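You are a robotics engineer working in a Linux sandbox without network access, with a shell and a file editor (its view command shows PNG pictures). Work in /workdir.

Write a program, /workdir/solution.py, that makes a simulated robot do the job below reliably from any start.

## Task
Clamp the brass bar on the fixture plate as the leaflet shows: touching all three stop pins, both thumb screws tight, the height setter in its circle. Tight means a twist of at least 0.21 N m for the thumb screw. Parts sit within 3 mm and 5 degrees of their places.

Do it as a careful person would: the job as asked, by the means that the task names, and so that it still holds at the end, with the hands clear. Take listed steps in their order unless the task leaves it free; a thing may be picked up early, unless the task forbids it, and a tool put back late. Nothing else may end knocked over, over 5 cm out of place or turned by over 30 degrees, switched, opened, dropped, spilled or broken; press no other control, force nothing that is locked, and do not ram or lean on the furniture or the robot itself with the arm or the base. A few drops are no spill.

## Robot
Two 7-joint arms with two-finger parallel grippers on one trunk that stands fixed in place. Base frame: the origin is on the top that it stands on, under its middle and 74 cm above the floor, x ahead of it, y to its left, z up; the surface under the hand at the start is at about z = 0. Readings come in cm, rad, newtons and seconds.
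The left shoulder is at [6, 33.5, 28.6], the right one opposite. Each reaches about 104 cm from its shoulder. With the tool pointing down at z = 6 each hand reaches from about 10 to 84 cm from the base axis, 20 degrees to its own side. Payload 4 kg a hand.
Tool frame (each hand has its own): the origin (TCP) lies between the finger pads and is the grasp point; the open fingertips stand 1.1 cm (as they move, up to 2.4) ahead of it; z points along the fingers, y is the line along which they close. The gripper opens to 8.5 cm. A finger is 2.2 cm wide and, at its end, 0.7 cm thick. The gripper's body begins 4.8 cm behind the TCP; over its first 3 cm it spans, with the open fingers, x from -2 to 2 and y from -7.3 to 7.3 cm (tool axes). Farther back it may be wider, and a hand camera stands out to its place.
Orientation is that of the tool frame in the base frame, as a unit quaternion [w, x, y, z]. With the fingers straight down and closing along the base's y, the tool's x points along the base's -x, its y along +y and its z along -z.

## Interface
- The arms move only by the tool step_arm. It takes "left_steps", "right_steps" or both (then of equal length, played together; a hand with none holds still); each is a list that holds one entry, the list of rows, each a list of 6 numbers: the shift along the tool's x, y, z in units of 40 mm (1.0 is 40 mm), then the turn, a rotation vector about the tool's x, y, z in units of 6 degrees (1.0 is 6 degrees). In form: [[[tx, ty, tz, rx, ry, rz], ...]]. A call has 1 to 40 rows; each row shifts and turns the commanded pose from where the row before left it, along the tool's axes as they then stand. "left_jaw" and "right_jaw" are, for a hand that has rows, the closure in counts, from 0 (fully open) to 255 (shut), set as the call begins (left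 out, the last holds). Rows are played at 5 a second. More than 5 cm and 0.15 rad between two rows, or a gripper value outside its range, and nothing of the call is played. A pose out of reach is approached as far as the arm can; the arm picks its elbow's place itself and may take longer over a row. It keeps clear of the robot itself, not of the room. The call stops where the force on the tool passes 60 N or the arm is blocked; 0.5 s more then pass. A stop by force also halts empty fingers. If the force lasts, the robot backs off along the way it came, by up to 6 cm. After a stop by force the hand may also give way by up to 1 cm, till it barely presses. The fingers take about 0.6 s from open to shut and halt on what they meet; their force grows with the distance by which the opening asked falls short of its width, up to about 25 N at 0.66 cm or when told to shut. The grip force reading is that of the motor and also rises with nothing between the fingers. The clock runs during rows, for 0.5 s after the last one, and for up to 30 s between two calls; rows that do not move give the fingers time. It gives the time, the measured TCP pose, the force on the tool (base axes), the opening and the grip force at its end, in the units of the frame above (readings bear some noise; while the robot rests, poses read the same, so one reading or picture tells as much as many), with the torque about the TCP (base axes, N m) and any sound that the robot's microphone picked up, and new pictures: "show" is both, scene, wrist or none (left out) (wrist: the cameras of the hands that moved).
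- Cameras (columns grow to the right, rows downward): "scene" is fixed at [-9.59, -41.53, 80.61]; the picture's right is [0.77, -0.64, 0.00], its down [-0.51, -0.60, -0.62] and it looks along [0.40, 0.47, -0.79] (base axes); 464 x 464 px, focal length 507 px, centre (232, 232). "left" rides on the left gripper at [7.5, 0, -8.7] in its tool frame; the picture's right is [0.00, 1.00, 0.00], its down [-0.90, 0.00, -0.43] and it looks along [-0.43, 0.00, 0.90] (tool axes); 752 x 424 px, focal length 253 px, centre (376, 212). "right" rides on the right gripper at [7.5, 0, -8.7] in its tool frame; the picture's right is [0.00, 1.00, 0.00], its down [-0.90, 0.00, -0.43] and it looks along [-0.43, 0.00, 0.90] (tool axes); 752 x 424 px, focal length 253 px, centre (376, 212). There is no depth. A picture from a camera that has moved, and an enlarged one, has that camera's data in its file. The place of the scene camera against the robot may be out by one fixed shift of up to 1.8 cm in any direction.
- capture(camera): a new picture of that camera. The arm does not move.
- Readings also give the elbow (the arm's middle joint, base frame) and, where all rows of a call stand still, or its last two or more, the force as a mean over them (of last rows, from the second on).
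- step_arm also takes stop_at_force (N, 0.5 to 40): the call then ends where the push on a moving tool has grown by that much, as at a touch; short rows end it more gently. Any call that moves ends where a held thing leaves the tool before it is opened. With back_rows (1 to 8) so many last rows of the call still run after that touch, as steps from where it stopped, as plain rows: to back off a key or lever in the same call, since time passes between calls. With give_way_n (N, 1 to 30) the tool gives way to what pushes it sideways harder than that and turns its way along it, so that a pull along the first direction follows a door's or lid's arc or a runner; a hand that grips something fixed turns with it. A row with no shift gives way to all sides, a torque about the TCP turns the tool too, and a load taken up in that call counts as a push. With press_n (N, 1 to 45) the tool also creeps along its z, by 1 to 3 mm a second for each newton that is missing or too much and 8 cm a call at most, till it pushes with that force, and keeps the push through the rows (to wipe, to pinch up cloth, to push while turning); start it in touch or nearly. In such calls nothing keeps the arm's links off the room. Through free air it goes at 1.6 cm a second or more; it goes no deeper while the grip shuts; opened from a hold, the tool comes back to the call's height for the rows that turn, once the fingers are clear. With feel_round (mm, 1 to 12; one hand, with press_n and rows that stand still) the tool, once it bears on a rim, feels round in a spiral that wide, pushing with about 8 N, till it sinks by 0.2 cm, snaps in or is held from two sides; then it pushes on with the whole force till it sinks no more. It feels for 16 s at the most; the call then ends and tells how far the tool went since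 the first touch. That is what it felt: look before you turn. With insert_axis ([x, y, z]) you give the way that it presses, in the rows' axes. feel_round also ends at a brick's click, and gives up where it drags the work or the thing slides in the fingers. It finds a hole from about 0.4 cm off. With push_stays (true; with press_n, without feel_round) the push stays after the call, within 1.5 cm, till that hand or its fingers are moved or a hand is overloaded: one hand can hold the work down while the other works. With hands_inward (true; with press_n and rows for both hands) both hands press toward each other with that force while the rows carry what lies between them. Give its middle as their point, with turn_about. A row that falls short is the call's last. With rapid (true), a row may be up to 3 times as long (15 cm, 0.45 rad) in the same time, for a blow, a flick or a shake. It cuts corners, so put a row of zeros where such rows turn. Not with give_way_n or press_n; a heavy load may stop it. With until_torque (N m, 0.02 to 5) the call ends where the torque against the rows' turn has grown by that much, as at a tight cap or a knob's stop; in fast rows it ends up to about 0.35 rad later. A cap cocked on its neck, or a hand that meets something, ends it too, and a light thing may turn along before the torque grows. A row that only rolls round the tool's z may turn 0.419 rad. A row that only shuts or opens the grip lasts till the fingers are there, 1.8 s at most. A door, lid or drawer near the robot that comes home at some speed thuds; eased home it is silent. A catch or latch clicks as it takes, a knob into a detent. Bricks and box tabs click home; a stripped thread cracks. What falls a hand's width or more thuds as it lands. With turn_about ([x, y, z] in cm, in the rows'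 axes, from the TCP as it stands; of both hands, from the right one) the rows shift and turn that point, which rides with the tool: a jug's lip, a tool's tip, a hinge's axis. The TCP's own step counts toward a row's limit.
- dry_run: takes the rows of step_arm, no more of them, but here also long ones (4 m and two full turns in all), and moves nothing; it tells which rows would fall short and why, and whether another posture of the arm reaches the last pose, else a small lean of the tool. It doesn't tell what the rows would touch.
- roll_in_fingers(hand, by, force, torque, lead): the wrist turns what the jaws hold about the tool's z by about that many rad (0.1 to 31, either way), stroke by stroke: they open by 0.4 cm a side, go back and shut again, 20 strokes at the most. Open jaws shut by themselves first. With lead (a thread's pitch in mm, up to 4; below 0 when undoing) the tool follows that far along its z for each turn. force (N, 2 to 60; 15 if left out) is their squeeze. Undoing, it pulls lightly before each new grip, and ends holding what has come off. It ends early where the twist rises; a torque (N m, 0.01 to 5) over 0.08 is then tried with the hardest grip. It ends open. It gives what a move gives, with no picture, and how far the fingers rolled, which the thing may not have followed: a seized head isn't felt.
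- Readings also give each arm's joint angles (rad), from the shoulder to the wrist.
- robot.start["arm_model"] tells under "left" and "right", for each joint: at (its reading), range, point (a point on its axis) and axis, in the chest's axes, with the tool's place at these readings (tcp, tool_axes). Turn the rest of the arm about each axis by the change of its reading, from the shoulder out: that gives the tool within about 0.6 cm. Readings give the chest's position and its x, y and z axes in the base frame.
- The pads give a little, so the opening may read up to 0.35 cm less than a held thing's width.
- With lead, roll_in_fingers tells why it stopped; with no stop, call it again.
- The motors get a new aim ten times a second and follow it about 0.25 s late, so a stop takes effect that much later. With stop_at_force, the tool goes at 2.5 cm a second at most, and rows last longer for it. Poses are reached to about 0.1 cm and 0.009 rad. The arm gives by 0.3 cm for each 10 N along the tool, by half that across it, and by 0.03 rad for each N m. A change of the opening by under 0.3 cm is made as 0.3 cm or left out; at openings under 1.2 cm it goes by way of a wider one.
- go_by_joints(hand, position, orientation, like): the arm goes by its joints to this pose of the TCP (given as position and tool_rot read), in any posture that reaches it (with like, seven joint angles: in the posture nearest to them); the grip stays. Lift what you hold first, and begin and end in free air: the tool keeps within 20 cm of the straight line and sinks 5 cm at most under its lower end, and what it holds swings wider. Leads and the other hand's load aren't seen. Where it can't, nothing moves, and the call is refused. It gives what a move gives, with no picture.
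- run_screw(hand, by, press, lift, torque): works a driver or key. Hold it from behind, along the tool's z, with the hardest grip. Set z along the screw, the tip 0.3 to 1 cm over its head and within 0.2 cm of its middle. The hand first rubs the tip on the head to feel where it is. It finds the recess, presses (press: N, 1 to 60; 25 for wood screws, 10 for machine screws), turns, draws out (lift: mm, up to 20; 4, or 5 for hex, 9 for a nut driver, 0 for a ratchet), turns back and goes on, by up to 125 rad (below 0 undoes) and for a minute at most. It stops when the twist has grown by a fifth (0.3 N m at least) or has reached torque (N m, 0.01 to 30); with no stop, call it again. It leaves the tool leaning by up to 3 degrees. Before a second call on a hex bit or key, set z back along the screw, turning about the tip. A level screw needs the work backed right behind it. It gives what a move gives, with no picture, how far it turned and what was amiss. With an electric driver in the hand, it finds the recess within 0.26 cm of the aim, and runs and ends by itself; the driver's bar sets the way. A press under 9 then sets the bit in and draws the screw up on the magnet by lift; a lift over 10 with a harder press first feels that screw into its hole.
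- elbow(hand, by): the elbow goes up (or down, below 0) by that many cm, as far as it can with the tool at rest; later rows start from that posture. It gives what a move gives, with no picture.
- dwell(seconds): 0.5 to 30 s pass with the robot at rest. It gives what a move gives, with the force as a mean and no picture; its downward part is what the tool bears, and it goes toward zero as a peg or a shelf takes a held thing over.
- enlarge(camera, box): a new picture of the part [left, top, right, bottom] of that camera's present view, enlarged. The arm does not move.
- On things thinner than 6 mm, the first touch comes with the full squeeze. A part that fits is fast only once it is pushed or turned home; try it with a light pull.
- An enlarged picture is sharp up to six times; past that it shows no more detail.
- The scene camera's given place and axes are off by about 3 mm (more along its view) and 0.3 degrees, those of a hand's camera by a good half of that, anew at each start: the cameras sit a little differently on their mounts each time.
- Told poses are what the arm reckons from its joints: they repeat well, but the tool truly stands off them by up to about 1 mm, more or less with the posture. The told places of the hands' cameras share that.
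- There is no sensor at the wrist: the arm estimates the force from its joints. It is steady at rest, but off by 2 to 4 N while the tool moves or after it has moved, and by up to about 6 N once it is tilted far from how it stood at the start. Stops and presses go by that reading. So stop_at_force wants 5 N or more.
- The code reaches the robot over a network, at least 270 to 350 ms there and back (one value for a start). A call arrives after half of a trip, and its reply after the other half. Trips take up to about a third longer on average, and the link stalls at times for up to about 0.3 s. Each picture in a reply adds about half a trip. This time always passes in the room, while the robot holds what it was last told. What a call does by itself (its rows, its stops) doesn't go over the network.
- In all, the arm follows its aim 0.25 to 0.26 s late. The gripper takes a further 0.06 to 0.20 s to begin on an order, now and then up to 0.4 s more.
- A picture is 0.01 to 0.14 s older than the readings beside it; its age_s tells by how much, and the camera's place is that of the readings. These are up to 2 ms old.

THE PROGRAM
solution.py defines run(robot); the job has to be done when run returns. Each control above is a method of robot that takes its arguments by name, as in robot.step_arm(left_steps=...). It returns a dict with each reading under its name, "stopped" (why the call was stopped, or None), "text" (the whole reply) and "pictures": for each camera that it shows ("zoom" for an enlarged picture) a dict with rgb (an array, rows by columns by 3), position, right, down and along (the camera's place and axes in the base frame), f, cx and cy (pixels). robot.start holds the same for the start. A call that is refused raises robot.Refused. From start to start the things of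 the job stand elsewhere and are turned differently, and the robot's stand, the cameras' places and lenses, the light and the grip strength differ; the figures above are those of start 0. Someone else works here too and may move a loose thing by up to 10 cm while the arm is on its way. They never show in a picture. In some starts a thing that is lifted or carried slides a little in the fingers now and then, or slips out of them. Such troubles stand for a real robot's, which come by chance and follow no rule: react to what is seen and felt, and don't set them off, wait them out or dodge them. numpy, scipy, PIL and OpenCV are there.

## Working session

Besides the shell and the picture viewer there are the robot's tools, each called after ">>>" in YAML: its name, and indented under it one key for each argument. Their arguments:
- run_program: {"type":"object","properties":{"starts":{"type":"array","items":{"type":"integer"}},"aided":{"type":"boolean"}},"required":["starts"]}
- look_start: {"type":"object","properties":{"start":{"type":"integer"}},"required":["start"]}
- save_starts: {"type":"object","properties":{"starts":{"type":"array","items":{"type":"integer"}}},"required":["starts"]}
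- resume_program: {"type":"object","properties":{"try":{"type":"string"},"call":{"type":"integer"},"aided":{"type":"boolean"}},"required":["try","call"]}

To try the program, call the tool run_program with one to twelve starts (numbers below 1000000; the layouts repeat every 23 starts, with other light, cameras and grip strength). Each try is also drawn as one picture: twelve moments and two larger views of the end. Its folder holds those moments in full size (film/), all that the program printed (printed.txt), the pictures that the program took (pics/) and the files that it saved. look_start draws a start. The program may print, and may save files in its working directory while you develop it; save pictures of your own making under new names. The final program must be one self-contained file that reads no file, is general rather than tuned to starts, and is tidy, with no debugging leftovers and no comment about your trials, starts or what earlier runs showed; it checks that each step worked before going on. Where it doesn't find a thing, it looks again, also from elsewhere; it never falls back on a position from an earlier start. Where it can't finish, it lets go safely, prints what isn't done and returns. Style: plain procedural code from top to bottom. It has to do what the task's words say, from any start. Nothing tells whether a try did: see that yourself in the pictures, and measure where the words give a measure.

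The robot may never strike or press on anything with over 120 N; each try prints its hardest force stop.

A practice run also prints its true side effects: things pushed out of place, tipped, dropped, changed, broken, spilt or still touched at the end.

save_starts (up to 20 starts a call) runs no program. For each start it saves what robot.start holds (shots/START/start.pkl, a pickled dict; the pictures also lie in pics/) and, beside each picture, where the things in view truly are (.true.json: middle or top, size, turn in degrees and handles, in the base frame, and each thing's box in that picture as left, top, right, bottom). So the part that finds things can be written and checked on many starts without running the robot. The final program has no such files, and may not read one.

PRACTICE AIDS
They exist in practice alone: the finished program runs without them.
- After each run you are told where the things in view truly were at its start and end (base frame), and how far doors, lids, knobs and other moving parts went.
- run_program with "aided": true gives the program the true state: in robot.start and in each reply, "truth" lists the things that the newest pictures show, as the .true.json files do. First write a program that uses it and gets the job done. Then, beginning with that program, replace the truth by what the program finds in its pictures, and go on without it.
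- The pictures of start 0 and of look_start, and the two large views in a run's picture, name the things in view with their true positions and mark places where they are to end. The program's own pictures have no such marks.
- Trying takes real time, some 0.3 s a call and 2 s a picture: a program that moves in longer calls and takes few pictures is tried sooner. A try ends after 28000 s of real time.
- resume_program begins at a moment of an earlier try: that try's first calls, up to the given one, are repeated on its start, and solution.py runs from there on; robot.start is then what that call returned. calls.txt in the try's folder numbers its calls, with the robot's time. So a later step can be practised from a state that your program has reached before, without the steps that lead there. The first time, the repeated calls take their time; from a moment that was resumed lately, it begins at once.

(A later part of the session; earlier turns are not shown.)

```bash
cd /workdir; cat src/00_head.py src/10_geom.py src/20_motion.py src/30_see.py
```

```text
"""Clamp the brass bar on the fixture plate, following the leaflet.

Lengths are in cm, angles in rad. A pose is a 4 x 4 matrix in the base frame. A part's pose
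lies in its middle, with z pointing up as the part is fitted and x along a bar or a strap.
"""
import itertools

import cv2
import numpy as np
from scipy import ndimage
from scipy.spatial.transform import Rotation

PI = np.pi
UP = np.array([0.0, 0.0, 1.0])

# The robot.
SIDE = {'left': 1, 'right': -1}
UPPER_ARM, FOREARM, WRIST_TO_TCP = 42.08, 31.43, 30.95
JOINT_HIGH = np.array([2.95, 2.1, 2.95, 2.5, 2.95, 1.95, 2.93])
JOINT_LOW = np.array([-2.95, -2.1, -2.95, 0.3, -2.95, -1.95, -2.93])
FULLY_OPEN, EMPTY = 8.5, 0.3
CAMERA_IN_TOOL = np.array([7.5, 0.0, -8.7])

# Round parts as stacked sections (radius, from z, to z, colour); flat parts as half sizes.
ROUND = {
    'button': [(0.5, -1.1, 0.1, 'steel'), (0.8, 0.1, 1.1, 'red')],
    'pin': [(0.6, -1.8, 1.8, 'blue')],
    'post': [(0.5, -2.1, -0.9, 'steel'), (0.9, -0.9, 1.3, 'ochre'), (0.41, 1.3, 2.1, 'steel')],
    'screw': [(0.4, -3.05, 0.95, 'steel'), (0.8, 0.95, 1.75, 'steel'), (1.55, 1.75, 3.05, 'black')],
    'setter': [(1.5, -1.0, -0.4, 'green'), (1.3, -0.4, 1.0, 'steel')],
}
FLAT = {'bar': (5.0, 2.5, 0.6), 'strap': (4.3, 1.2, 0.6), 'plate': (6.5, 13.1, 1.0),
        'tray': (8.0, 7.8, 1.1), 'rack': (5.3, 2.25, 2.2)}
COLOUR = {'button': 'red', 'pin': 'blue', 'post': 'ochre', 'bar': 'yellow', 'strap': 'steel',
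          'screw': 'black', 'setter': 'green', 'tray': 'wood', 'rack': 'wood'}
WANTED = {'button': 3, 'pin': 3, 'post': 2, 'bar': 1, 'strap': 2, 'screw': 2, 'setter': 1}
# How far from upright each round part can come to rest (degrees).
TILTS = {'button': (0, 90, 76, 180), 'pin': (0, 90), 'post': (0, 90, 180), 'screw': (90, 76, 180), 'setter': (0,)}
# The width that the fingers take, and where along an upright or a flat part their tips go.
WIDTH = {'button': 1.6, 'pin': 1.2, 'post': 1.8, 'bar': 5.0, 'strap': 2.4, 'screw': 3.1, 'setter': 2.6}
HOLD_AT = {'button': (0.2,), 'pin': (0.8,), 'post': (0.0,), 'screw': (1.85,), 'setter': (-0.2,),
           'bar': (0.0, 1.0, -1.0, 2.0, -2.0), 'strap': (1.8, 0.6, 3.0, -1.0, -2.6)}
HOVER, PLAY = 6.5, 1.0
SINKS = {'button': 1.2, 'pin': 1.5, 'post': 1.2}
# The least score at which a part counts as seen.
SURE = {'button': 0.16, 'pin': 0.2, 'post': 0.12, 'bar': 0.18, 'strap': 0.27, 'screw': 0.05, 'setter': 0.08}
STRAP_HOLES = (3.1, -0.3)
# How far a fitted part may seem off its place, and the bar off a pin.
OFF_ALLOWED, GAP_ALLOWED = {'setter': 0.2, 'bar': 0.6, 'screw': 0.7}, 0.05
# The thumb screws: pitch (mm), how far they run down (cm and rad), and the twists asked for (N m).
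PITCH, THREAD_RUN, SNUG, TIGHT = 1.25, 0.55, 0.2, 0.27
FULL_RUN = THREAD_RUN * 10 / PITCH * 2 * PI
CELL = 0.25

# The plate's marked holes (x, y from its middle, outer radius of the ring, colour).
PLATE_TOP = 2.0
RINGS = [(1.3, 3.2, 0.97, 'red'), (-1.3, 3.2, 0.97, 'red'), (0.0, -3.5, 0.97, 'red'),
         (3.125, 3.0, 1.065, 'blue'), (3.125, -3.0, 1.065, 'blue'), (-1.5, 5.625, 1.065, 'blue'),
         (0.0, 11.0, 0.97, 'yellow'), (0.0, -11.0, 0.97, 'yellow'),
         (0.0, 7.6, 0.87, 'steel'), (0.0, -7.6, 0.87, 'steel')]
RING_OF = {'button': 'red', 'pin': 'blue', 'post': 'yellow', 'screw': 'steel'}

# Where each hand looks over the bench from: x, y to its own side, yaw and tilt in degrees.
STATIONS = [(32, 12, 180, 10), (20, 8, 195, 25), (34, 12, 270, 10), (36, 12, 0, 15), (36, 34, 0, 15),
            (32, 35, 90, 20), (32, 35, 150, 25)]

# What the program knows: the robot, its last readings, the bench and the parts.
S = {}


# ---------------------------------------------------------------- poses and solids

def turn(vector):
    return Rotation.from_rotvec(vector).as_matrix()


def frame(position=0, axes=np.eye(3)):
    pose = np.eye(4)
    pose[:3, :3] = axes
    pose[:3, 3] = position
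    return pose


def shifted(pose, shift):
    pose = pose.copy()
    pose[..., :3, 3] += shift
    return pose


def carried(pose, points):
    """Points given in a pose's own axes, in the base frame."""
    return np.asarray(points, float) @ pose[:3, :3].T + pose[:3, 3]


def unit(vector):
    return vector / np.maximum(np.linalg.norm(vector, axis=-1, keepdims=True), 1e-9)


def heading(vector):
    return np.arctan2(vector[1], vector[0])


def angle_between(pose, other):
    return Rotation.from_matrix(pose[:3, :3].T @ other[:3, :3]).magnitude()


def hand_axes(yaw, tilt=0.0):
    """Fingers down with the camera toward yaw; tilt swings the fingers toward the camera's side."""
    return turn(yaw * UP) @ turn([0, -tilt, 0]) @ np.diag([1.0, -1.0, -1.0])


def box(pose, half):
    return pose, np.array(half, float), False


def rod(start, end, radius):
    start, end = np.array(start, float), np.array(end, float)
    z = unit(end - start)
    x = unit(np.cross(z, [0.6, 0.8, 0.01]))
    half = np.array([radius, radius, np.linalg.norm(end - start) / 2])
    return frame((start + end) / 2, np.stack([x, np.cross(z, x), z], 1)), half, True


def part_solids(kind, pose):
    if kind in FLAT:
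        return [box(pose, FLAT[kind])]
    return [(pose @ frame((low + high) / 2 * UP), np.array([r, r, (high - low) / 2]), True)
            for r, low, high, _ in ROUND[kind]]


def distance_to(solids, points, cap=12.0):
    """Signed distance from each point to the nearest solid, up to cap."""
    flat = points.reshape(-1, 3)
    nearest = np.full(len(flat), cap)
    middle, spread = (flat.max(0) + flat.min(0)) / 2, np.linalg.norm(np.ptp(flat, axis=0)) / 2
    for pose, half, is_round in nearby(solids, middle, spread + cap):
        local = np.abs((flat - pose[:3, 3]) @ pose[:3, :3])
        near = np.flatnonzero((local[:, 0] < half[0] + cap) & (local[:, 1] < half[1] + cap))
        over = local[near] - half
        if is_round:
            over = np.stack([np.hypot(local[near, 0], local[near, 1]) - half[0], over[:, 2]], 1)
        gap = np.linalg.norm(np.maximum(over, 0), axis=1) + np.minimum(over.max(1), 0)
        nearest[near] = np.minimum(nearest[near], gap)
    return nearest.reshape(points.shape[:-1])


def nearby(solids, point, within=12.0):
    return [solid for solid in solids
            if np.linalg.norm(np.maximum(np.abs((point - solid[0][:3, 3]) @ solid[0][:3, :3]) - solid[1], 0)) < within]


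def ray_depths(solids, eye, rays):
    """How far each ray from the eye runs before it meets a solid, in its own lengths."""
    nearest = np.full(len(rays), np.inf)
    for pose, half, is_round in solids:
        start, ray = (eye - pose[:3, 3]) @ pose[:3, :3], rays @ pose[:3, :3] + 1e-9
        ends = (half - 0.02 - start) / ray, (0.02 - half - start) / ray
        low, high = np.minimum(*ends).T, np.maximum(*ends).T
        enter, leave = np.maximum.reduce(low), np.minimum.reduce(high)
        if is_round:
            a, b = ray[:, 0] ** 2 + ray[:, 1] ** 2, ray[:, :2] @ start[:2]
            root = np.sqrt(np.maximum(b * b - a * (start[:2] @ start[:2] - (half[0] - 0.02) ** 2), 0))
            enter, leave = np.maximum(enter, (-b - root) / a), np.minimum(leave, (-b + root) / a)
        nearest = np.where((leave > np.maximum(enter, 0)) & (enter < nearest), enter, nearest)
    return nearest


def hidden(solids, points, eye):
    """Which of the points a solid hides from the eye."""
    return ray_depths(solids, eye, points - eye) < 1


# ---------------------------------------------------------------- the arms

def shoulder(hand):
    return np.array([6.0, 33.0 * SIDE[hand], 28.59])


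def other(hand):
    return 'left' if hand == 'right' else 'right'


def tool_pose(hand):
    w, x, y, z = S['now'][hand + '_tool_rot']
    return frame(S['now'][hand + '_position'], Rotation.from_quat([x, y, z, w]).as_matrix())


def joints(hand):
    return np.array(S['now'][hand + '_joint angles'], float)


def opening(hand):
    return float(S['now'][hand + '_opening'])


def tip_ahead(width):
    """How far the fingertips stand ahead of the TCP at this opening."""
    return np.sqrt(5.75 ** 2 - (width / 2 - 0.57) ** 2) - 3.3


def euler(order, *angles):
    return Rotation.from_euler(order, np.stack(angles, -1).reshape(-1, len(order))).as_matrix()


def forward(hand, q):
    """Elbows, wrists and tool poses for rows of joint angles."""
    s, q = SIDE[hand], np.atleast_2d(q)
    upper = euler('ZY', -s * q[:, 0], q[:, 1])
    fore = upper @ euler('ZY', s * q[:, 2], q[:, 3])
    elbow = shoulder(hand) + UPPER_ARM * upper[:, :, 2]
    wrist = elbow + FOREARM * fore[:, :, 2]
    tool = np.tile(np.eye(4), (len(q), 1, 1))
    tool[:, :3, :3] = fore @ euler('ZYZ', s * q[:, 4], q[:, 5], s * q[:, 6]) * [-1, -1, 1]
    tool[:, :3, 3] = wrist + WRIST_TO_TCP * tool[:, :3, 2]
    return elbow, wrist, tool


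def posture(hand, poses, like=None):
    """Joint angles, elbow up, for a stack of tool poses, and which of them the arm can take."""
    s = SIDE[hand]
    reach = poses[:, :3, 3] - WRIST_TO_TCP * poses[:, :3, 2] - shoulder(hand)
    cosine = ((reach ** 2).sum(1) - UPPER_ARM ** 2 - FOREARM ** 2) / (2 * UPPER_ARM * FOREARM)
    bend = np.arccos(np.clip(cosine, -1, 1))
    lean = (np.arctan2(np.hypot(reach[:, 0], reach[:, 1]), reach[:, 2])
            - np.arctan2(FOREARM * np.sin(bend), UPPER_ARM + FOREARM * np.cos(bend)))
    swing = np.arctan2(reach[:, 1], reach[:, 0])
    rest = euler('ZY', swing, lean + bend).transpose(0, 2, 1) @ poses[:, :3, :3] * [-1, -1, 1]
    roll = s * np.arctan2(rest[:, 1, 2], rest[:, 0, 2])
    pitch = np.arccos(np.clip(rest[:, 2, 2], -1, 1))
    spin = s * np.arctan2(rest[:, 2, 1], -rest[:, 2, 0])
    flip = np.cos(roll - (0 if like is None else like[..., 4])) < 0
    roll, spin = [(angle + PI * flip + PI) % (2 * PI) - PI for angle in (roll, spin)]
    q = np.stack([-s * swing, lean, 0 * lean, bend, roll, np.where(flip, -pitch, pitch), spin], 1)
    return q, ((q > JOINT_LOW) & (q < JOINT_HIGH)).all(1) & (pitch > 0.15)


def hand_spheres(width):
    """The hand as spheres in the tool frame: points on the fingers, then the bulk with a margin."""
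    tip = tip_ahead(width)
    outline = [(0, 0), (0.7, 0), (1.35, 0.7), (1.35, 1.5), (1.35, 2.5), (1.35, 3.6), (0, 1), (0, 2.2)]
    spheres = []
    for s in (-1, 1):
        spheres += [(x, s * (width / 2 + out), tip - back, 0.0)
                    for out, back in outline for x in (-1.1, -0.55, 0, 0.55, 1.1)]
        spheres += [(0, s * (width / 2 + 1.2), tip - 5.0, 2.0), (0, s * (width / 2 + 1.8), tip - 7.0, 2.4),
                    (0, s * (4.7 + 0.1 * width), -7.5, 2.5), (0, s * 1.5, -7.0, 2.6),
                    (5.5, s * 2.5, -15.5, 4.2)]
    spheres += [(0, 0, -11.5, 4.8), (-3.8, 0, -10.2, 2.7), (-3.8, 0, -12.5, 2.7), (8.3, 0, -10.2, 3.5)]
    spheres += [(0, 0, z, 5.8) for z in (-16, -21, -26, -31)]
    return np.array(spheres)


def hand_solids(pose, width):
    """The fingers and their links as boxes, for what they hide from the camera."""
    tip = tip_ahead(width)
    solids = [box(pose @ frame([0, 0, -7.0]), (2.3, 7.0, 2.0))]
    for s in (-1, 1):
        solids += [box(pose @ frame([0, s * (width / 2 + 0.8), tip - 1.85]), (1.25, 0.7, 2.0)),
                   box(pose @ frame([0, s * (width / 2 + 1.3), tip - 4.6]), (1.7, 1.3, 1.1)),
                   box(pose @ frame([0, s * (width / 4 + 2.4), tip - 6.6]), (2.1, 2.4, 1.5))]
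    return solids


def arm_solids(hand, q=None):
    elbow, wrist, tool = [item[0] for item in forward(hand, joints(hand) if q is None else q)]
    return [rod(shoulder(hand), elbow + 5 * unit(elbow - shoulder(hand)), 6.0), rod(elbow, wrist, 6.0),
            box(tool @ frame([2.5, 0, -20.5]), (8.5, 7.5, 15.5))] + hand_solids(tool, opening(hand))


def robot_solids():
    """The columns that carry the arms and the camera mast between them."""
    return ([rod([6, 33 * s, 0], [6, 33 * s, 33], 4.9) for s in (-1, 1)]
            + [rod([0, 0, 0], [0, 0, 8.6], 5.2), rod([-1, 0, 0], [-1, 0, 110], 2.6),
               box(frame([-4, 0, 9.65]), (11.3, 2.9, 1.05))])


def bench_solids(skip=()):
    """Everything on the bench, the table top aside."""
    solids = robot_solids() + [solid for group in S['fixed'].values() for solid in group]
    for part in S['parts']:
        if part is not S['held'] and not any(part is item for item in skip):
            solids += part_solids(part['kind'], part['pose'])
    return solids


def clearance(hand, q, width, solids, load=None, floor=0.0):
    """The least gap, for each row of joint angles, between arm, hand and load and the room."""
    elbow, wrist, tool = forward(hand, q)
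    spheres = hand_spheres(width)
    if load is not None:
        spheres = np.vstack([spheres, load])
    points = spheres[:, :3] @ tool[:, :3, :3].transpose(0, 2, 1) + tool[:, None, :3, 3]
    links = [shoulder(hand) + f * (elbow - shoulder(hand)) for f in (0.45, 0.65, 0.85, 1.0)]
    links += [elbow + f * (wrist - elbow) for f in (0.25, 0.5, 0.75)]
    points = np.concatenate([points, np.stack(links, 1)], 1)
    radii = np.concatenate([spheres[:, 3], np.full(len(links), 7.0)])
    fine = radii == 0
    to_floor = (points[..., 2] - radii - floor - 0.1) * np.where(fine, 15, 1)
    return np.minimum.reduce([distance_to(solids, points[:, fine], 3.0).min(1), to_floor.min(1),
                              (distance_to(solids, points[:, ~fine], 10.0) - radii[~fine]).min(1)])


def load_spheres(kind, grip):
    """A part in the fingers as spheres in the tool frame."""
    spheres = []
    for pose, half, is_round in part_solids(kind, grip):
        corners = [(0, 0, z) for z in (-1, 1)] if is_round else [(x, y, 0) for x in (-1, 0, 1) for y in (-1, 1)]
        spheres += [(*point, half[0] if is_round else half[2]) for point in carried(pose, corners * half)]
    return np.array(spheres)


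def held_spheres():
    return None if S['held'] is None else load_spheres(S['held']['kind'], S['grip'])


# ---------------------------------------------------------------- moving

def command(name, **arguments):
    """Give the robot an order and keep its readings; tells whether it took the order."""
    try:
        S['now'] = getattr(S['robot'], name)(**arguments)
    except S['robot'].Refused:
        return False
    return True


def set_jaw(hand, width):
    """Open the fingers to this width; 0 shuts them with their full force."""
    counts = 255 if width == 0 else int(np.clip((8.51 - width) / 0.0335, 0, 255))
    command('step_arm', **{hand + '_steps': [[[0.0] * 6]], hand + '_jaw': counts})


def slide(hand, goal, step=2.0, **options):
    """Move the tool straight to a pose; tells whether it got there."""
    start = tool_pose(hand)
    shift = goal[:3, 3] - start[:3, 3]
    rotation = Rotation.from_matrix(start[:3, :3].T @ goal[:3, :3]).as_rotvec()
    count = int(np.clip(np.ceil(max(np.linalg.norm(shift) / step, np.linalg.norm(rotation) / 0.08)), 1, 40))
    rows = [[*map(float, shift @ start[:3, :3] @ turn(rotation * i / count) / count / 4.0),
             *map(float, np.degrees(rotation) / count / 6.0)] for i in range(count)]
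    command('step_arm', **{hand + '_steps': [rows]}, **options)
    return not S['now']['stopped'] and np.linalg.norm(tool_pose(hand)[:3, 3] - goal[:3, 3]) < 0.4


def rest_pose(hand):
    if hand == 'left':
        return frame([30, 50, 36], hand_axes(0))
    return frame([33, np.clip(S['bench'][0][1] + 9, -52, -39), 38], hand_axes(0))


def posture_at(hand, pose):
    return posture(hand, pose[None])[0][0]


def way_points(hand, start, goal, detours):
    """Postures that a swing may pass: raised ones, some over the open bench, and scattered ones."""
    between = np.array([start + f * (goal - start) for f in (0, 0.33, 0.5, 0.67, 1)])
    nodes = [posture_at(hand, rest_pose(hand))]
    for lift in (8, 18):
        q, possible = posture(hand, shifted(forward(hand, between)[2], lift * UP), between)
        nodes += list(q[possible])
    for x, y in ((32, 14), (36, 34)):
        home = posture_at(hand, frame([x, y * SIDE[hand], 27], hand_axes(0)))
        nodes += [np.append(home[:6], spin) for spin in between[::2, 6]]
    if detours:
        q = np.linspace(start, goal, 400) + np.random.default_rng(0).normal(0, 0.3, (400, 7)) * [1, 1, 0, 1, 1, 1, 1]
        tools = forward(hand, q)[2]
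        q = q[((q > JOINT_LOW) & (q < JOINT_HIGH)).all(1) & (np.abs(q[:, 5]) > 0.2)
              & (np.abs(tools[:, 2, 3] - 24) < 16) & (tools[:, 2, 2] < -0.3)]
        nodes += list(q[::len(q) // detours + 1])
    return nodes


def route(hand, start, goal, width, solids, load, detours=0):
    """Postures that lead from one posture to another by clear, direct swings, or None."""
    nodes = [start, goal] + way_points(hand, start, goal, detours)
    gaps = np.minimum(clearance(hand, np.array(nodes), width, solids, load), 1.5)

    def is_clear(a, b):
        q = np.linspace(nodes[a], nodes[b], int(np.abs(nodes[b] - nodes[a]).max() / 0.05) + 8)
        needed = min([1.5] + [gaps[i] - 0.15 for i in (a, b) if i < 2])
        return clearance(hand, q, width, solids, load).min() >= needed

    queue, reached = [(0.0, [0])], set()
    while queue:
        queue.sort(reverse=True)
        cost, path = queue.pop()
        if path[-1] in reached or (len(path) > 1 and not is_clear(*path[-2:])):
            continue
        if path[-1] == 1:
            return [nodes[i] for i in path[1:]]
        reached.add(path[-1])
        queue += [(cost + 1.2 + np.abs(node - nodes[path[-1]]).max(), path + [i])
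                  for i, node in enumerate(nodes) if i not in reached and (i == 1 or gaps[i] == 1.5)]
    return None if detours else route(hand, start, goal, width, solids, load, 45)


def hop(hand, node, halvings=4):
    """Swing straight to a posture, in halves if the swing is wide or refused; tells whether it got there."""
    poses = forward(hand, np.linspace(joints(hand), node, 15))[2]
    track = poses[:, :3, 3]
    astray = np.linalg.norm(track - np.linspace(track[0], track[-1], 15), axis=1).max()
    if astray < 16 and track[:, 2].min() > track[[0, -1], 2].min() - 2.5:
        x, y, z, w = map(float, Rotation.from_matrix(poses[-1, :3, :3]).as_quat())
        if command('go_by_joints', hand=hand, position=[*map(float, track[-1])],
                   orientation=[w, x, y, z], like=[*map(float, node)]):
            return not S['now']['stopped'] and np.abs(joints(hand) - node).max() < 0.35
    return halvings > 0 and hop(hand, (joints(hand) + node) / 2, halvings - 1) and hop(hand, node, halvings - 1)


def back_off(hand, solids):
    """Draw the tool a little way back, in the direction that leaves it the most room."""
    tool = tool_pose(hand)
    inward = unit(np.array([35, 10 * SIDE[hand], 35]) - tool[:3, 3])
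    poses = np.array([shifted(tool, 6 * way) for way in (UP, -tool[:3, 2], inward, unit(inward + UP))])
    q, possible = posture(hand, poses, joints(hand))
    gaps = np.where(possible, clearance(hand, q, opening(hand), solids, held_spheres()), -np.inf)
    note('back off', hand, gaps)
    if gaps.max() > 0:
        slide(hand, poses[gaps.argmax()], 1.0, stop_at_force=15)


def swing_to(hand, goal):
    """Bring the tool to a pose in free air, by the joints; tells whether it got there."""
    q, possible = posture(hand, goal[None])
    solids = bench_solids() + arm_solids(other(hand))
    for _ in range(3 * possible[0]):
        if np.abs(joints(hand) - q[0]).max() < 0.02:
            return True
        path = route(hand, joints(hand), q[0], opening(hand), solids, held_spheres())
        if path is None:
            note('no route', hand, joints(hand), q[0])
            back_off(hand, solids)
        elif all(hop(hand, node) for node in path):
            return np.linalg.norm(tool_pose(hand)[:3, 3] - goal[:3, 3]) < 0.5
        elif S['now']['stopped']:
            return False
    return False


def go_to(hand, goal):
    """Swing one hand to a pose once the other one is out of the way."""
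    idle = other(hand)
    if np.linalg.norm(tool_pose(idle)[:3, 3] - rest_pose(idle)[:3, 3]) > 2:
        swing_to(idle, rest_pose(idle))
    return swing_to(hand, goal)


# ---------------------------------------------------------------- pictures

def nominal_mount():
    """The hand camera in the tool frame: x to the picture's right, y down it, z along the view."""
    return frame(CAMERA_IN_TOOL, np.array([[0, -0.9026, -0.4305], [1, 0, 0], [0, -0.4305, 0.9026]]))


def camera(view):
    return view['tool'] @ S['mount'][view['hand']]


def as_view(hand, picture):
    tool = tool_pose(hand)
    return {'hand': hand, 'tool': tool, 'rgb': np.ascontiguousarray(picture['rgb'], np.uint8),
            'f': float(picture['f']), 'centre': np.array([picture['cx'], picture['cy']], float),
            'screens': hand_solids(tool, opening(hand)) + arm_solids(other(hand))}


def wide_view(hand):
    return as_view(hand, S['robot'].capture(camera=hand)['pictures'][hand])


def bare_view(hand):
    """A hand camera's place and lens, with no new picture."""
    return as_view(hand, S['robot'].start['pictures'][hand])


def close_view(hand, points, margin):
    """An enlarged picture that takes in these points and a margin (cm) round them."""
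    lens = bare_view(hand)
    whole = np.array(lens['rgb'].shape[1::-1])
    spots = pixels(lens, np.vstack([np.array(points) + margin * side * camera(lens)[:3, axis]
                                    for side in (-1, 1) for axis in (0, 1)]))
    size = np.clip(np.ptp(spots, axis=0) / whole, 0.2, 1).max() * whole
    corner = np.clip((spots.min(0) + spots.max(0) - size) / 2, 0, whole - size)
    reply = S['robot'].enlarge(camera=hand, box=[int(v) for v in (*corner, *(corner + size))])
    return as_view(hand, reply['pictures']['zoom'])


def pixels(view, points):
    pose = camera(view)
    local = (points - pose[:3, 3]) @ pose[:3, :3]
    return view['centre'] + view['f'] * local[..., :2] / np.maximum(local[..., 2:], 0.01)


def in_picture(view, spots, border=2):
    return ((spots > border) & (spots < np.array(view['rgb'].shape[1::-1]) - border)).all(-1)


def shades(view, spots):
    """Log colours at a grid of picture spots, the bench top being neutral."""
    spots = np.clip(spots - 0.5, -5, 5000).astype(np.float32)
    colours = cv2.remap(view['rgb'], spots, None, cv2.INTER_LINEAR, borderMode=cv2.BORDER_REPLICATE)
    return np.log(colours + np.float32(6)) - S['white'][view['hand']]


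def balance_white(hand, views):
    """The commonest colour in a hand's pictures is that of the bench top."""
    colours = np.concatenate([view['rgb'][:230:4, 150:600:4].reshape(-1, 3)
                              for view in views if view['hand'] == hand])
    colours = np.log(colours + 6.0)
    tints = colours - colours[:, 1:2]
    common = np.median(tints, 0)
    for _ in range(3):
        alike = np.abs(tints - common).max(1) < 0.06
        common = np.median(tints[alike], 0)
    S['white'][hand] = (common + np.median(colours[alike, 1])).astype(np.float32)


def ramp(value, low, high):
    return np.clip((value - low) / (high - low), 0, 1)


def likeness(colour, shade):
    """From 0 to 1, how much log colours look like the named colour."""
    warm, cold = shade[..., 0] - shade[..., 1], shade[..., 2] - shade[..., 1]
    if colour == 'red':
        return ramp(warm + np.minimum(cold, 0), 0.17, 0.55)
    if colour == 'blue':
        return ramp(cold - warm, 0.25, 0.65)
    if colour == 'yellow':
        return ramp(-cold - warm, 0.17, 0.34) * ramp(warm, -0.05, 0.05)
    if colour == 'ochre':
        return ramp(-cold - warm, 0.35, 0.6) * ramp(warm, -0.05, 0.05)
    if colour == 'green':
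        return ramp(-warm, 0.06, 0.25) * ramp(-cold, 0.0, 0.12)
    if colour == 'wood':
        return ramp(warm, 0.1, 0.18) * ramp(-cold, 0.15, 0.25) * ramp(-cold - warm, 0.3, 0.2)
    neutral = ramp(np.maximum(np.abs(warm), np.abs(cold)), 0.3, 0.15)
    return neutral * ramp(shade[..., 1], -0.35, -0.75) if colour == 'black' else neutral


def map_grid(low, high, cell):
    return np.stack(np.meshgrid(*[np.arange(a, b, cell) for a, b in zip(low, high)], indexing='ij'), -1)


def tall_solids():
    return robot_solids() + S['fixed'].get('leaflet', []) + S['fixed'].get('walls', [])


def overhead(views, grid, height, feature):
    """Lay each picture on a level plane and average a feature of it over the pictures."""
    points = np.dstack([grid, np.full(grid.shape[:2], height)])
    coarse = points[::3, ::3]
    total, count = 0, np.zeros(grid.shape[:2], np.float32)
    for view in views:
        spots = pixels(view, points)
        seen = in_picture(view, spots[::3, ::3], 4)
        if not seen.any():
            continue
        eye = camera(view)[:3, 3]
        below = eye + (coarse[seen] - eye) * eye[2] / max(eye[2] - height, 0.1)
        seen[seen] = ~hidden(view['screens'] + tall_solids(), below, eye)
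        seen = ndimage.binary_erosion(seen, border_value=1).repeat(3, 0).repeat(3, 1)
        seen = seen[:grid.shape[0], :grid.shape[1]]
        total = total + np.atleast_3d(feature(shades(view, spots))) * seen[..., None]
        count += seen
    return total / np.maximum(count, 1)[..., None], count
```

```bash
cd /workdir; cat src/40_fit.py src/50_survey.py
```

```text
# ---------------------------------------------------------------- fitting shapes to edges

def circle(centre, radius, colour, angles=None):
    """Edge samples round a level circle: points, tangents, a point on the inner side, colours."""
    if angles is None:
        angles = np.arange(0, 2 * PI, PI / 14)
    out = np.stack([np.cos(angles), np.sin(angles), 0 * angles], 1)
    return centre + radius * out, np.cross(UP, out), centre + 0 * out, [colour] * len(out)


def line(start, end, inner, colour, spacing):
    count = max(2, int(np.linalg.norm(end - start) / spacing))
    points = start + np.outer((np.arange(count) + 0.5) / count, end - start)
    return points, unit(end - start) + 0 * points, inner + 0 * points, [colour] * count


def outline(kind, eye):
    """The edges of a shape that face an eye, all in the shape's own axes."""
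    pieces = []
    if kind == 'plate':
        pieces = [circle(np.array([x, y, FLAT[kind][2]]), r, colour) for x, y, r, colour in RINGS]
    elif kind in FLAT:
        half = np.array(FLAT[kind]) - (0.04 if kind == 'strap' else 0)
        for axis in range(3):
            for a, b in ((-1, -1), (-1, 1), (1, -1), (1, 1)):
                middle = np.roll([0, a, b], axis) * half
                along = np.roll([1, 0, 0], axis) * half
                if (np.sign(middle) * (eye - middle) > 0).any() and middle[2] >= 0:
                    pieces.append(line(middle - along, middle + along, 0.6 * middle, COLOUR[kind], 0.25))
        if kind == 'strap':
            pieces += [circle(np.array([x, 0, half[2] - 0.08]), 0.46, 'steel') for x in STRAP_HOLES]
    else:
        aside = np.hypot(eye[0], eye[1])
        for r, low, high, colour in ROUND[kind]:
            inner = (low + high) / 2 * UP
            spread = np.arccos(min(r / max(aside, 1e-6), 1))
            for angle in heading(eye) + np.array([-spread, spread]):
                rim = r * np.array([np.cos(angle), np.sin(angle), 0])
                if aside > 2 * r:
                    pieces.append(line(rim + low * UP, rim + high * UP, inner, colour, 0.13))
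            angles = np.arange(-PI, PI, 0.15 / r)
            for z, faces_eye in ((low, eye[2] < low), (high, eye[2] > high)):
                kept = angles[faces_eye | (np.abs(angles) < spread)]
                points, tangents, _, colours = circle(z * UP, r - 0.03, colour, kept + heading(eye))
                pieces.append((points, tangents, inner + 0 * points, colours))
    return [np.concatenate(column) for column in zip(*pieces)]


def visible_edges(kind, pose, view, screens):
    """The edge samples of a shape that a picture can show, in the shape's own axes."""
    eye = camera(view)[:3, 3]
    edges = outline(kind, (eye - pose[:3, 3]) @ pose[:3, :3])
    points = carried(pose, edges[0])
    shown = in_picture(view, pixels(view, points), 4)
    own = [] if kind in FLAT else part_solids(kind, pose)
    shown &= ~hidden(nearby(screens, pose[:3, 3]) + own + view['screens'], points + 0.05 * unit(eye - points), eye)
    return [column[shown] for column in edges]


def edge_misses(edges, pose, view, reach):
    """Look across each edge sample for the picture's edge, up to reach (cm) either way.

    Gives the samples' places, the direction across each, the miss along it (cm), how strong
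    the edge found is, and how strong an edge lies on the sample itself.
    """
    lens = camera(view)
    points, inner = carried(pose, edges[0]), carried(pose, edges[2])
    spots = pixels(view, points)
    along = unit(pixels(view, points + 0.01 * edges[1] @ pose[:3, :3].T) - spots)
    normal = along[:, ::-1] * [1, -1]
    normal *= np.where((normal * (spots - pixels(view, inner))).sum(1) < 0, -1, 1)[:, None]
    scale = view['f'] / np.maximum((points - lens[:3, 3]) @ lens[:3, 2], 1)
    step = np.maximum(reach * scale / 10, 0.4)
    gap = int(np.clip(np.round(max(1.3, 0.035 * scale.mean()) / step.mean()), 1, 5))
    offsets = np.arange(-10 - gap, 11 + gap)
    profile = shades(view, spots[:, None] + (step[:, None] * offsets)[..., None] * normal[:, None])
    alike = np.zeros(profile.shape[:2])
    for colour in set(edges[3]):
        alike[edges[3] == colour] = likeness(colour, profile[edges[3] == colour])
    change = np.linalg.norm(profile[:, 2 * gap:] - profile[:, :-2 * gap], axis=2)
    strength = change / (change + 0.35) * (0.15 + 0.85 * alike[:, :-2 * gap]) * (1 - 0.4 * alike[:, 2 * gap:])
    favoured = strength * np.exp(-(np.arange(-10, 11) / 11) ** 2)
    rows, best = np.arange(len(points)), favoured.argmax(1)
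    window = np.clip(best[:, None] + np.arange(-gap - 1, gap + 2), 0, 20)
    peak = change[rows[:, None], window] ** 3 + 1e-9
    miss = ((peak * window).sum(1) / peak.sum(1) - 10) * step / scale
    slant = (normal * (spots - view['centre'])).sum(1) / view['f']
    across = np.column_stack([normal, -slant]) @ lens[:3, :3].T
    return points, across, miss, strength[rows, best], strength[:, 9:12].max(1)


def edge_weights(miss, strength, reach):
    noise = 0.012 + 0.15 * reach
    weights = strength / (1 + (miss / (0.02 + 0.4 * reach)) ** 2) ** 2
    return weights * min(1.0, 60 / len(miss)) / noise ** 2


def motion_rows(points, across, centre, axes):
    """How the edges move with a shift along, and a turn about, each of the axes at a centre."""
    return np.hstack([across @ axes, np.cross(points - centre, across) @ axes])


def nudged(pose, change, centre, axes):
    rotation = turn(axes @ change[3:])
    return frame(centre + axes @ change[:3] + rotation @ (pose[:3, 3] - centre), rotation @ pose[:3, :3])


def fit(kind, pose, views, doubt, reaches, screens=(), axes=np.eye(3), pivot=None):
    """Move a shape onto the pictures' edges; gives the pose and how well it then agrees (0 to 1).

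    doubt is how far the first pose may be off: shifts along the axes, then turns about them.
    """
    pivot = pose[:3, 3] if pivot is None else pivot
    stiffness = np.diag(1 / np.square(doubt))
    moved = np.zeros(6)
    for reach in reaches:
        if reach == reaches[0] or reach == reaches[len(reaches) // 2]:
            seen = [(view, visible_edges(kind, pose, view, screens)) for view in views]
            seen = [(view, edges) for view, edges in seen if len(edges[0]) >= 12]
        if not seen:
            return pose, 0.0
        matrix, pull, agreement = stiffness.copy(), -stiffness @ moved, []
        for view, edges in seen:
            points, across, miss, strength, here = edge_misses(edges, pose, view, reach)
            rows = motion_rows(points, across, pivot + axes @ moved[:3], axes)
            weights = edge_weights(miss, strength, reach)
            matrix += rows.T @ (rows * weights[:, None])
            pull += rows.T @ (weights * miss)
            agreement.append(here)
        change = np.linalg.solve(matrix, pull)
        pose = nudged(pose, change, pivot + axes @ moved[:3], axes)
        moved += change
    return pose, float(np.concatenate(agreement).mean())


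def calibrate(views):
    """Fit the plate, and each camera's place on its hand, to the rings in many pictures."""
    doubt = np.array([1, 1, 1e-3, 1e-4, 1e-4, 0.1] + 2 * [0.15, 0.15, 0.15, 0.003, 0.003, 0.003])
    moved = np.zeros(18)
    seen = [(view, visible_edges('plate', S['plate'], view, tall_solids())) for view in views]
    for reach in (0.4, 0.3, 0.2, 0.15, 0.1, 0.1):
        matrix = np.diag(doubt ** -2)
        pull = -matrix @ moved
        for view, edges in seen:
            if len(edges[0]) < 60:
                continue
            points, across, miss, strength, _ = edge_misses(edges, S['plate'], view, reach)
            lens, first = camera(view), 6 if view['hand'] == 'left' else 12
            rows = np.zeros((len(miss), 18))
            rows[:, :6] = motion_rows(points, across, S['plate'][:3, 3], np.eye(3))
            rows[:, first:first + 6] = -motion_rows(points, across, lens[:3, 3], lens[:3, :3])
            weights = edge_weights(miss, strength, reach) * 0.1 * min(view['f'] / 500, 1) ** 2
            matrix += rows.T @ (rows * weights[:, None])
            pull += rows.T @ (weights * miss)
        change = np.linalg.solve(matrix, pull)
        moved += change
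        S['plate'] = nudged(S['plate'], change[:6], S['plate'][:3, 3], np.eye(3))
        for hand, part in (('left', change[6:12]), ('right', change[12:])):
            S['mount'][hand] = S['mount'][hand] @ frame(part[:3], turn(part[3:]))
    S['fixed']['plate'] = part_solids('plate', S['plate'])


# ---------------------------------------------------------------- finding things

def match(layers, template, yaws):
    """Slide and turn a template of points (x, y, layer) over maps; best score and yaw by cell."""
    best, best_yaw = -np.inf, 0.0
    for yaw in yaws:
        maps = layers(yaw)
        steps = np.round(np.array(template)[:, :2] @ turn(yaw * UP)[:2, :2].T / CELL).astype(int)
        pad = np.abs(steps).max()
        rows, columns = maps[0].shape
        maps = [np.pad(layer.astype(np.float32), pad) for layer in maps]
        total = sum(maps[point[2]][pad + i:pad + i + rows, pad + j:pad + j + columns]
                    for (i, j), point in zip(steps, template)) / len(template)
        best_yaw = np.where(total > best, yaw, best_yaw)
        best = np.maximum(best, total)
    return best, best_yaw


def peaks(score, apart, least, most):
    """Cells of the highest scores that lie apart."""
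    score, found = score.copy(), []
    reach = int(apart / CELL)
    while len(found) < most and score.max() > least:
        i, j = np.unravel_index(score.argmax(), score.shape)
        found.append((i, j))
        score[max(i - reach, 0):i + reach + 1, max(j - reach, 0):j + reach + 1] = -np.inf
    return found


def rim_points(half, inset, layer, end_layer=None):
    x, y = half[0] - inset, half[1] - inset
    sides = [(u, s * y, layer) for u in np.linspace(-x, x, int(2 * x) + 2)[1:-1] for s in (-1, 1)]
    return sides + [(s * x, v, layer if end_layer is None else end_layer)
                    for v in np.linspace(-y, y, int(2 * y) + 3)[1:-1] for s in (-1, 1)]


def find_block(kind, layer, grid, middle):
    """The pose of the rectangle of this kind that a map of its colour shows best, and its score."""
    template = rim_points(FLAT[kind], 0.5, 0) + rim_points(FLAT[kind], -0.5, 1)
    score, yaw = match(lambda _: [layer, 1 - layer], template, np.radians(np.arange(-90, 90, 6)))
    cell = np.unravel_index(score.argmax(), score.shape)
    return frame([*grid[cell], middle], turn(yaw[cell] * UP)), score[cell]


def measure_room(views):
    """Find the walls, the bench's rear edge and the leaflet: all are warmer in tint than the top."""
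    grid = map_grid((-20, -90), (85, 70), CELL)
    S['fixed'] = {}
    tint, count = overhead(views, grid, 0, lambda shade: shade[..., 0] - shade[..., 2])
    tint, xs, ys = np.where(count > 0, tint[..., 0], 1.0), grid[:, 0, 0], grid[0, :, 1]
    off_x = np.percentile(tint[:, (ys > -50) & (ys < 50)], 15, axis=1) > 0.05
    off_y = np.percentile(tint[(xs > 12) & (xs < 58)], 25, axis=0) > 0.05
    warm = ramp(tint, 0.03, 0.09)
    front, rear = xs[off_x & (xs > 50)].min(initial=85), xs[off_x & (xs < 0)].max(initial=-20)
    right = ys[off_y & (ys < -45)].max(initial=-90)
    template = [(x, y, int(x < 0)) for y in np.arange(-20.5, 21, 1.0) for x in (-0.6, 0.6)]
    template += [(x, s * y, int(y > 21)) for s in (-1, 1) for x in (0.4, 0.8, 1.2, 1.6) for y in (20.4, 22.2)]
    score, yaw = match(lambda _: [warm, 1 - warm], template, np.radians(np.arange(-20, 20.5, 1)))
    score[(xs < 30) | (xs > front - 10)] = 0
    score[:, ys > 40] = 0
    cell = np.unravel_index(score.argmax(), score.shape)
    foot = frame([*grid[cell], 0], turn(yaw[cell] * UP))
    S['fixed'] = {
        'walls': [box(frame([front + 49.5, 0, 0]), (50, 300, 300)), box(frame([0, right - 49.5, 0]), (300, 50, 300))],
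        'leaflet': [box(foot @ frame([0, 0, 0], turn([0, 0.46, 0])) @ frame([6.8, 0, 15]), (7, 21.5, 15.5)),
                    box(foot @ frame([9.7, 0, 0]), (10, 21.5, 1))]}
    S['bench'] = np.array([rear + 0.5, right + 1]), np.array([front - 1, 70])


def find_fixtures(views):
    """Find the plate by its rings, then the wooden tray and rack; tells whether the plate was seen."""
    grid = map_grid(*S['bench'], CELL)
    colours = ['red', 'blue', 'yellow', 'wood', 'black']
    maps = overhead(views, grid, PLATE_TOP, lambda shade: np.dstack([likeness(c, shade) for c in colours]))[0]
    layers = [ndimage.gaussian_filter(maps[..., i], 0.4 / CELL) * 2 for i in range(3)] + [maps[..., 4]]
    template = [(x, y, colours.index(colour)) for x, y, _, colour in RINGS if colour in colours]
    template += [(x, y, 3) for x in (-4, 4) for y in (-9, 9)]
    score, yaw = match(lambda _: layers, template, np.radians(np.arange(-180, 180, 4)))
    cell = np.unravel_index(score.argmax(), score.shape)
    plate = frame([*grid[cell], PLATE_TOP / 2], turn(yaw[cell] * UP))
    S['plate'], agreement = fit('plate', plate, nearest_views(views, plate[:3, 3], 6),
                                (1, 1, 0.02, 1e-4, 1e-4, 0.1), (0.6, 0.4, 0.3, 0.2, 0.15))
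    if agreement < 0.2:
        return False
    calibrate(views)
    S['bench'][1][1] = min(70, S['plate'][1, 3] + 57)
    S['fixed']['next place'] = [box(frame([50, S['bench'][1][1] + 50 + beyond, 0]), (100, 50, height))
                                for beyond, height in ((0, 5), (5, 27))]
    wood = maps[..., 3]
    for kind in ('tray', 'rack'):
        if kind == 'rack':
            wood = overhead(views, grid, 2 * FLAT[kind][2], lambda shade: likeness('wood', shade))[0][..., 0]
            wood[distance_to(S['fixed'].get('tray', []), np.dstack([grid, 0 * wood])) < 4] = 0
        pose, score = find_block(kind, wood, grid, FLAT[kind][2])
        if score > 0.65:
            pose = fit(kind, pose, nearest_views(views, pose[:3, 3], 4), (1, 1, 0.01, 1e-4, 1e-4, 0.1),
                       (0.7, 0.5, 0.3, 0.2))[0]
            S['fixed'][kind] = part_solids(kind, pose)
    return True


def nearest_views(views, point, most):
    """The pictures that show a point largest."""
    showing = [view for view in views if in_picture(view, pixels(view, point), 12)
               and not hidden(view['screens'] + tall_solids(), point[None], camera(view)[:3, 3])[0]]
    return sorted(showing, key=lambda view: np.linalg.norm(camera(view)[:3, 3] - point) / view['f'])[:most]
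```

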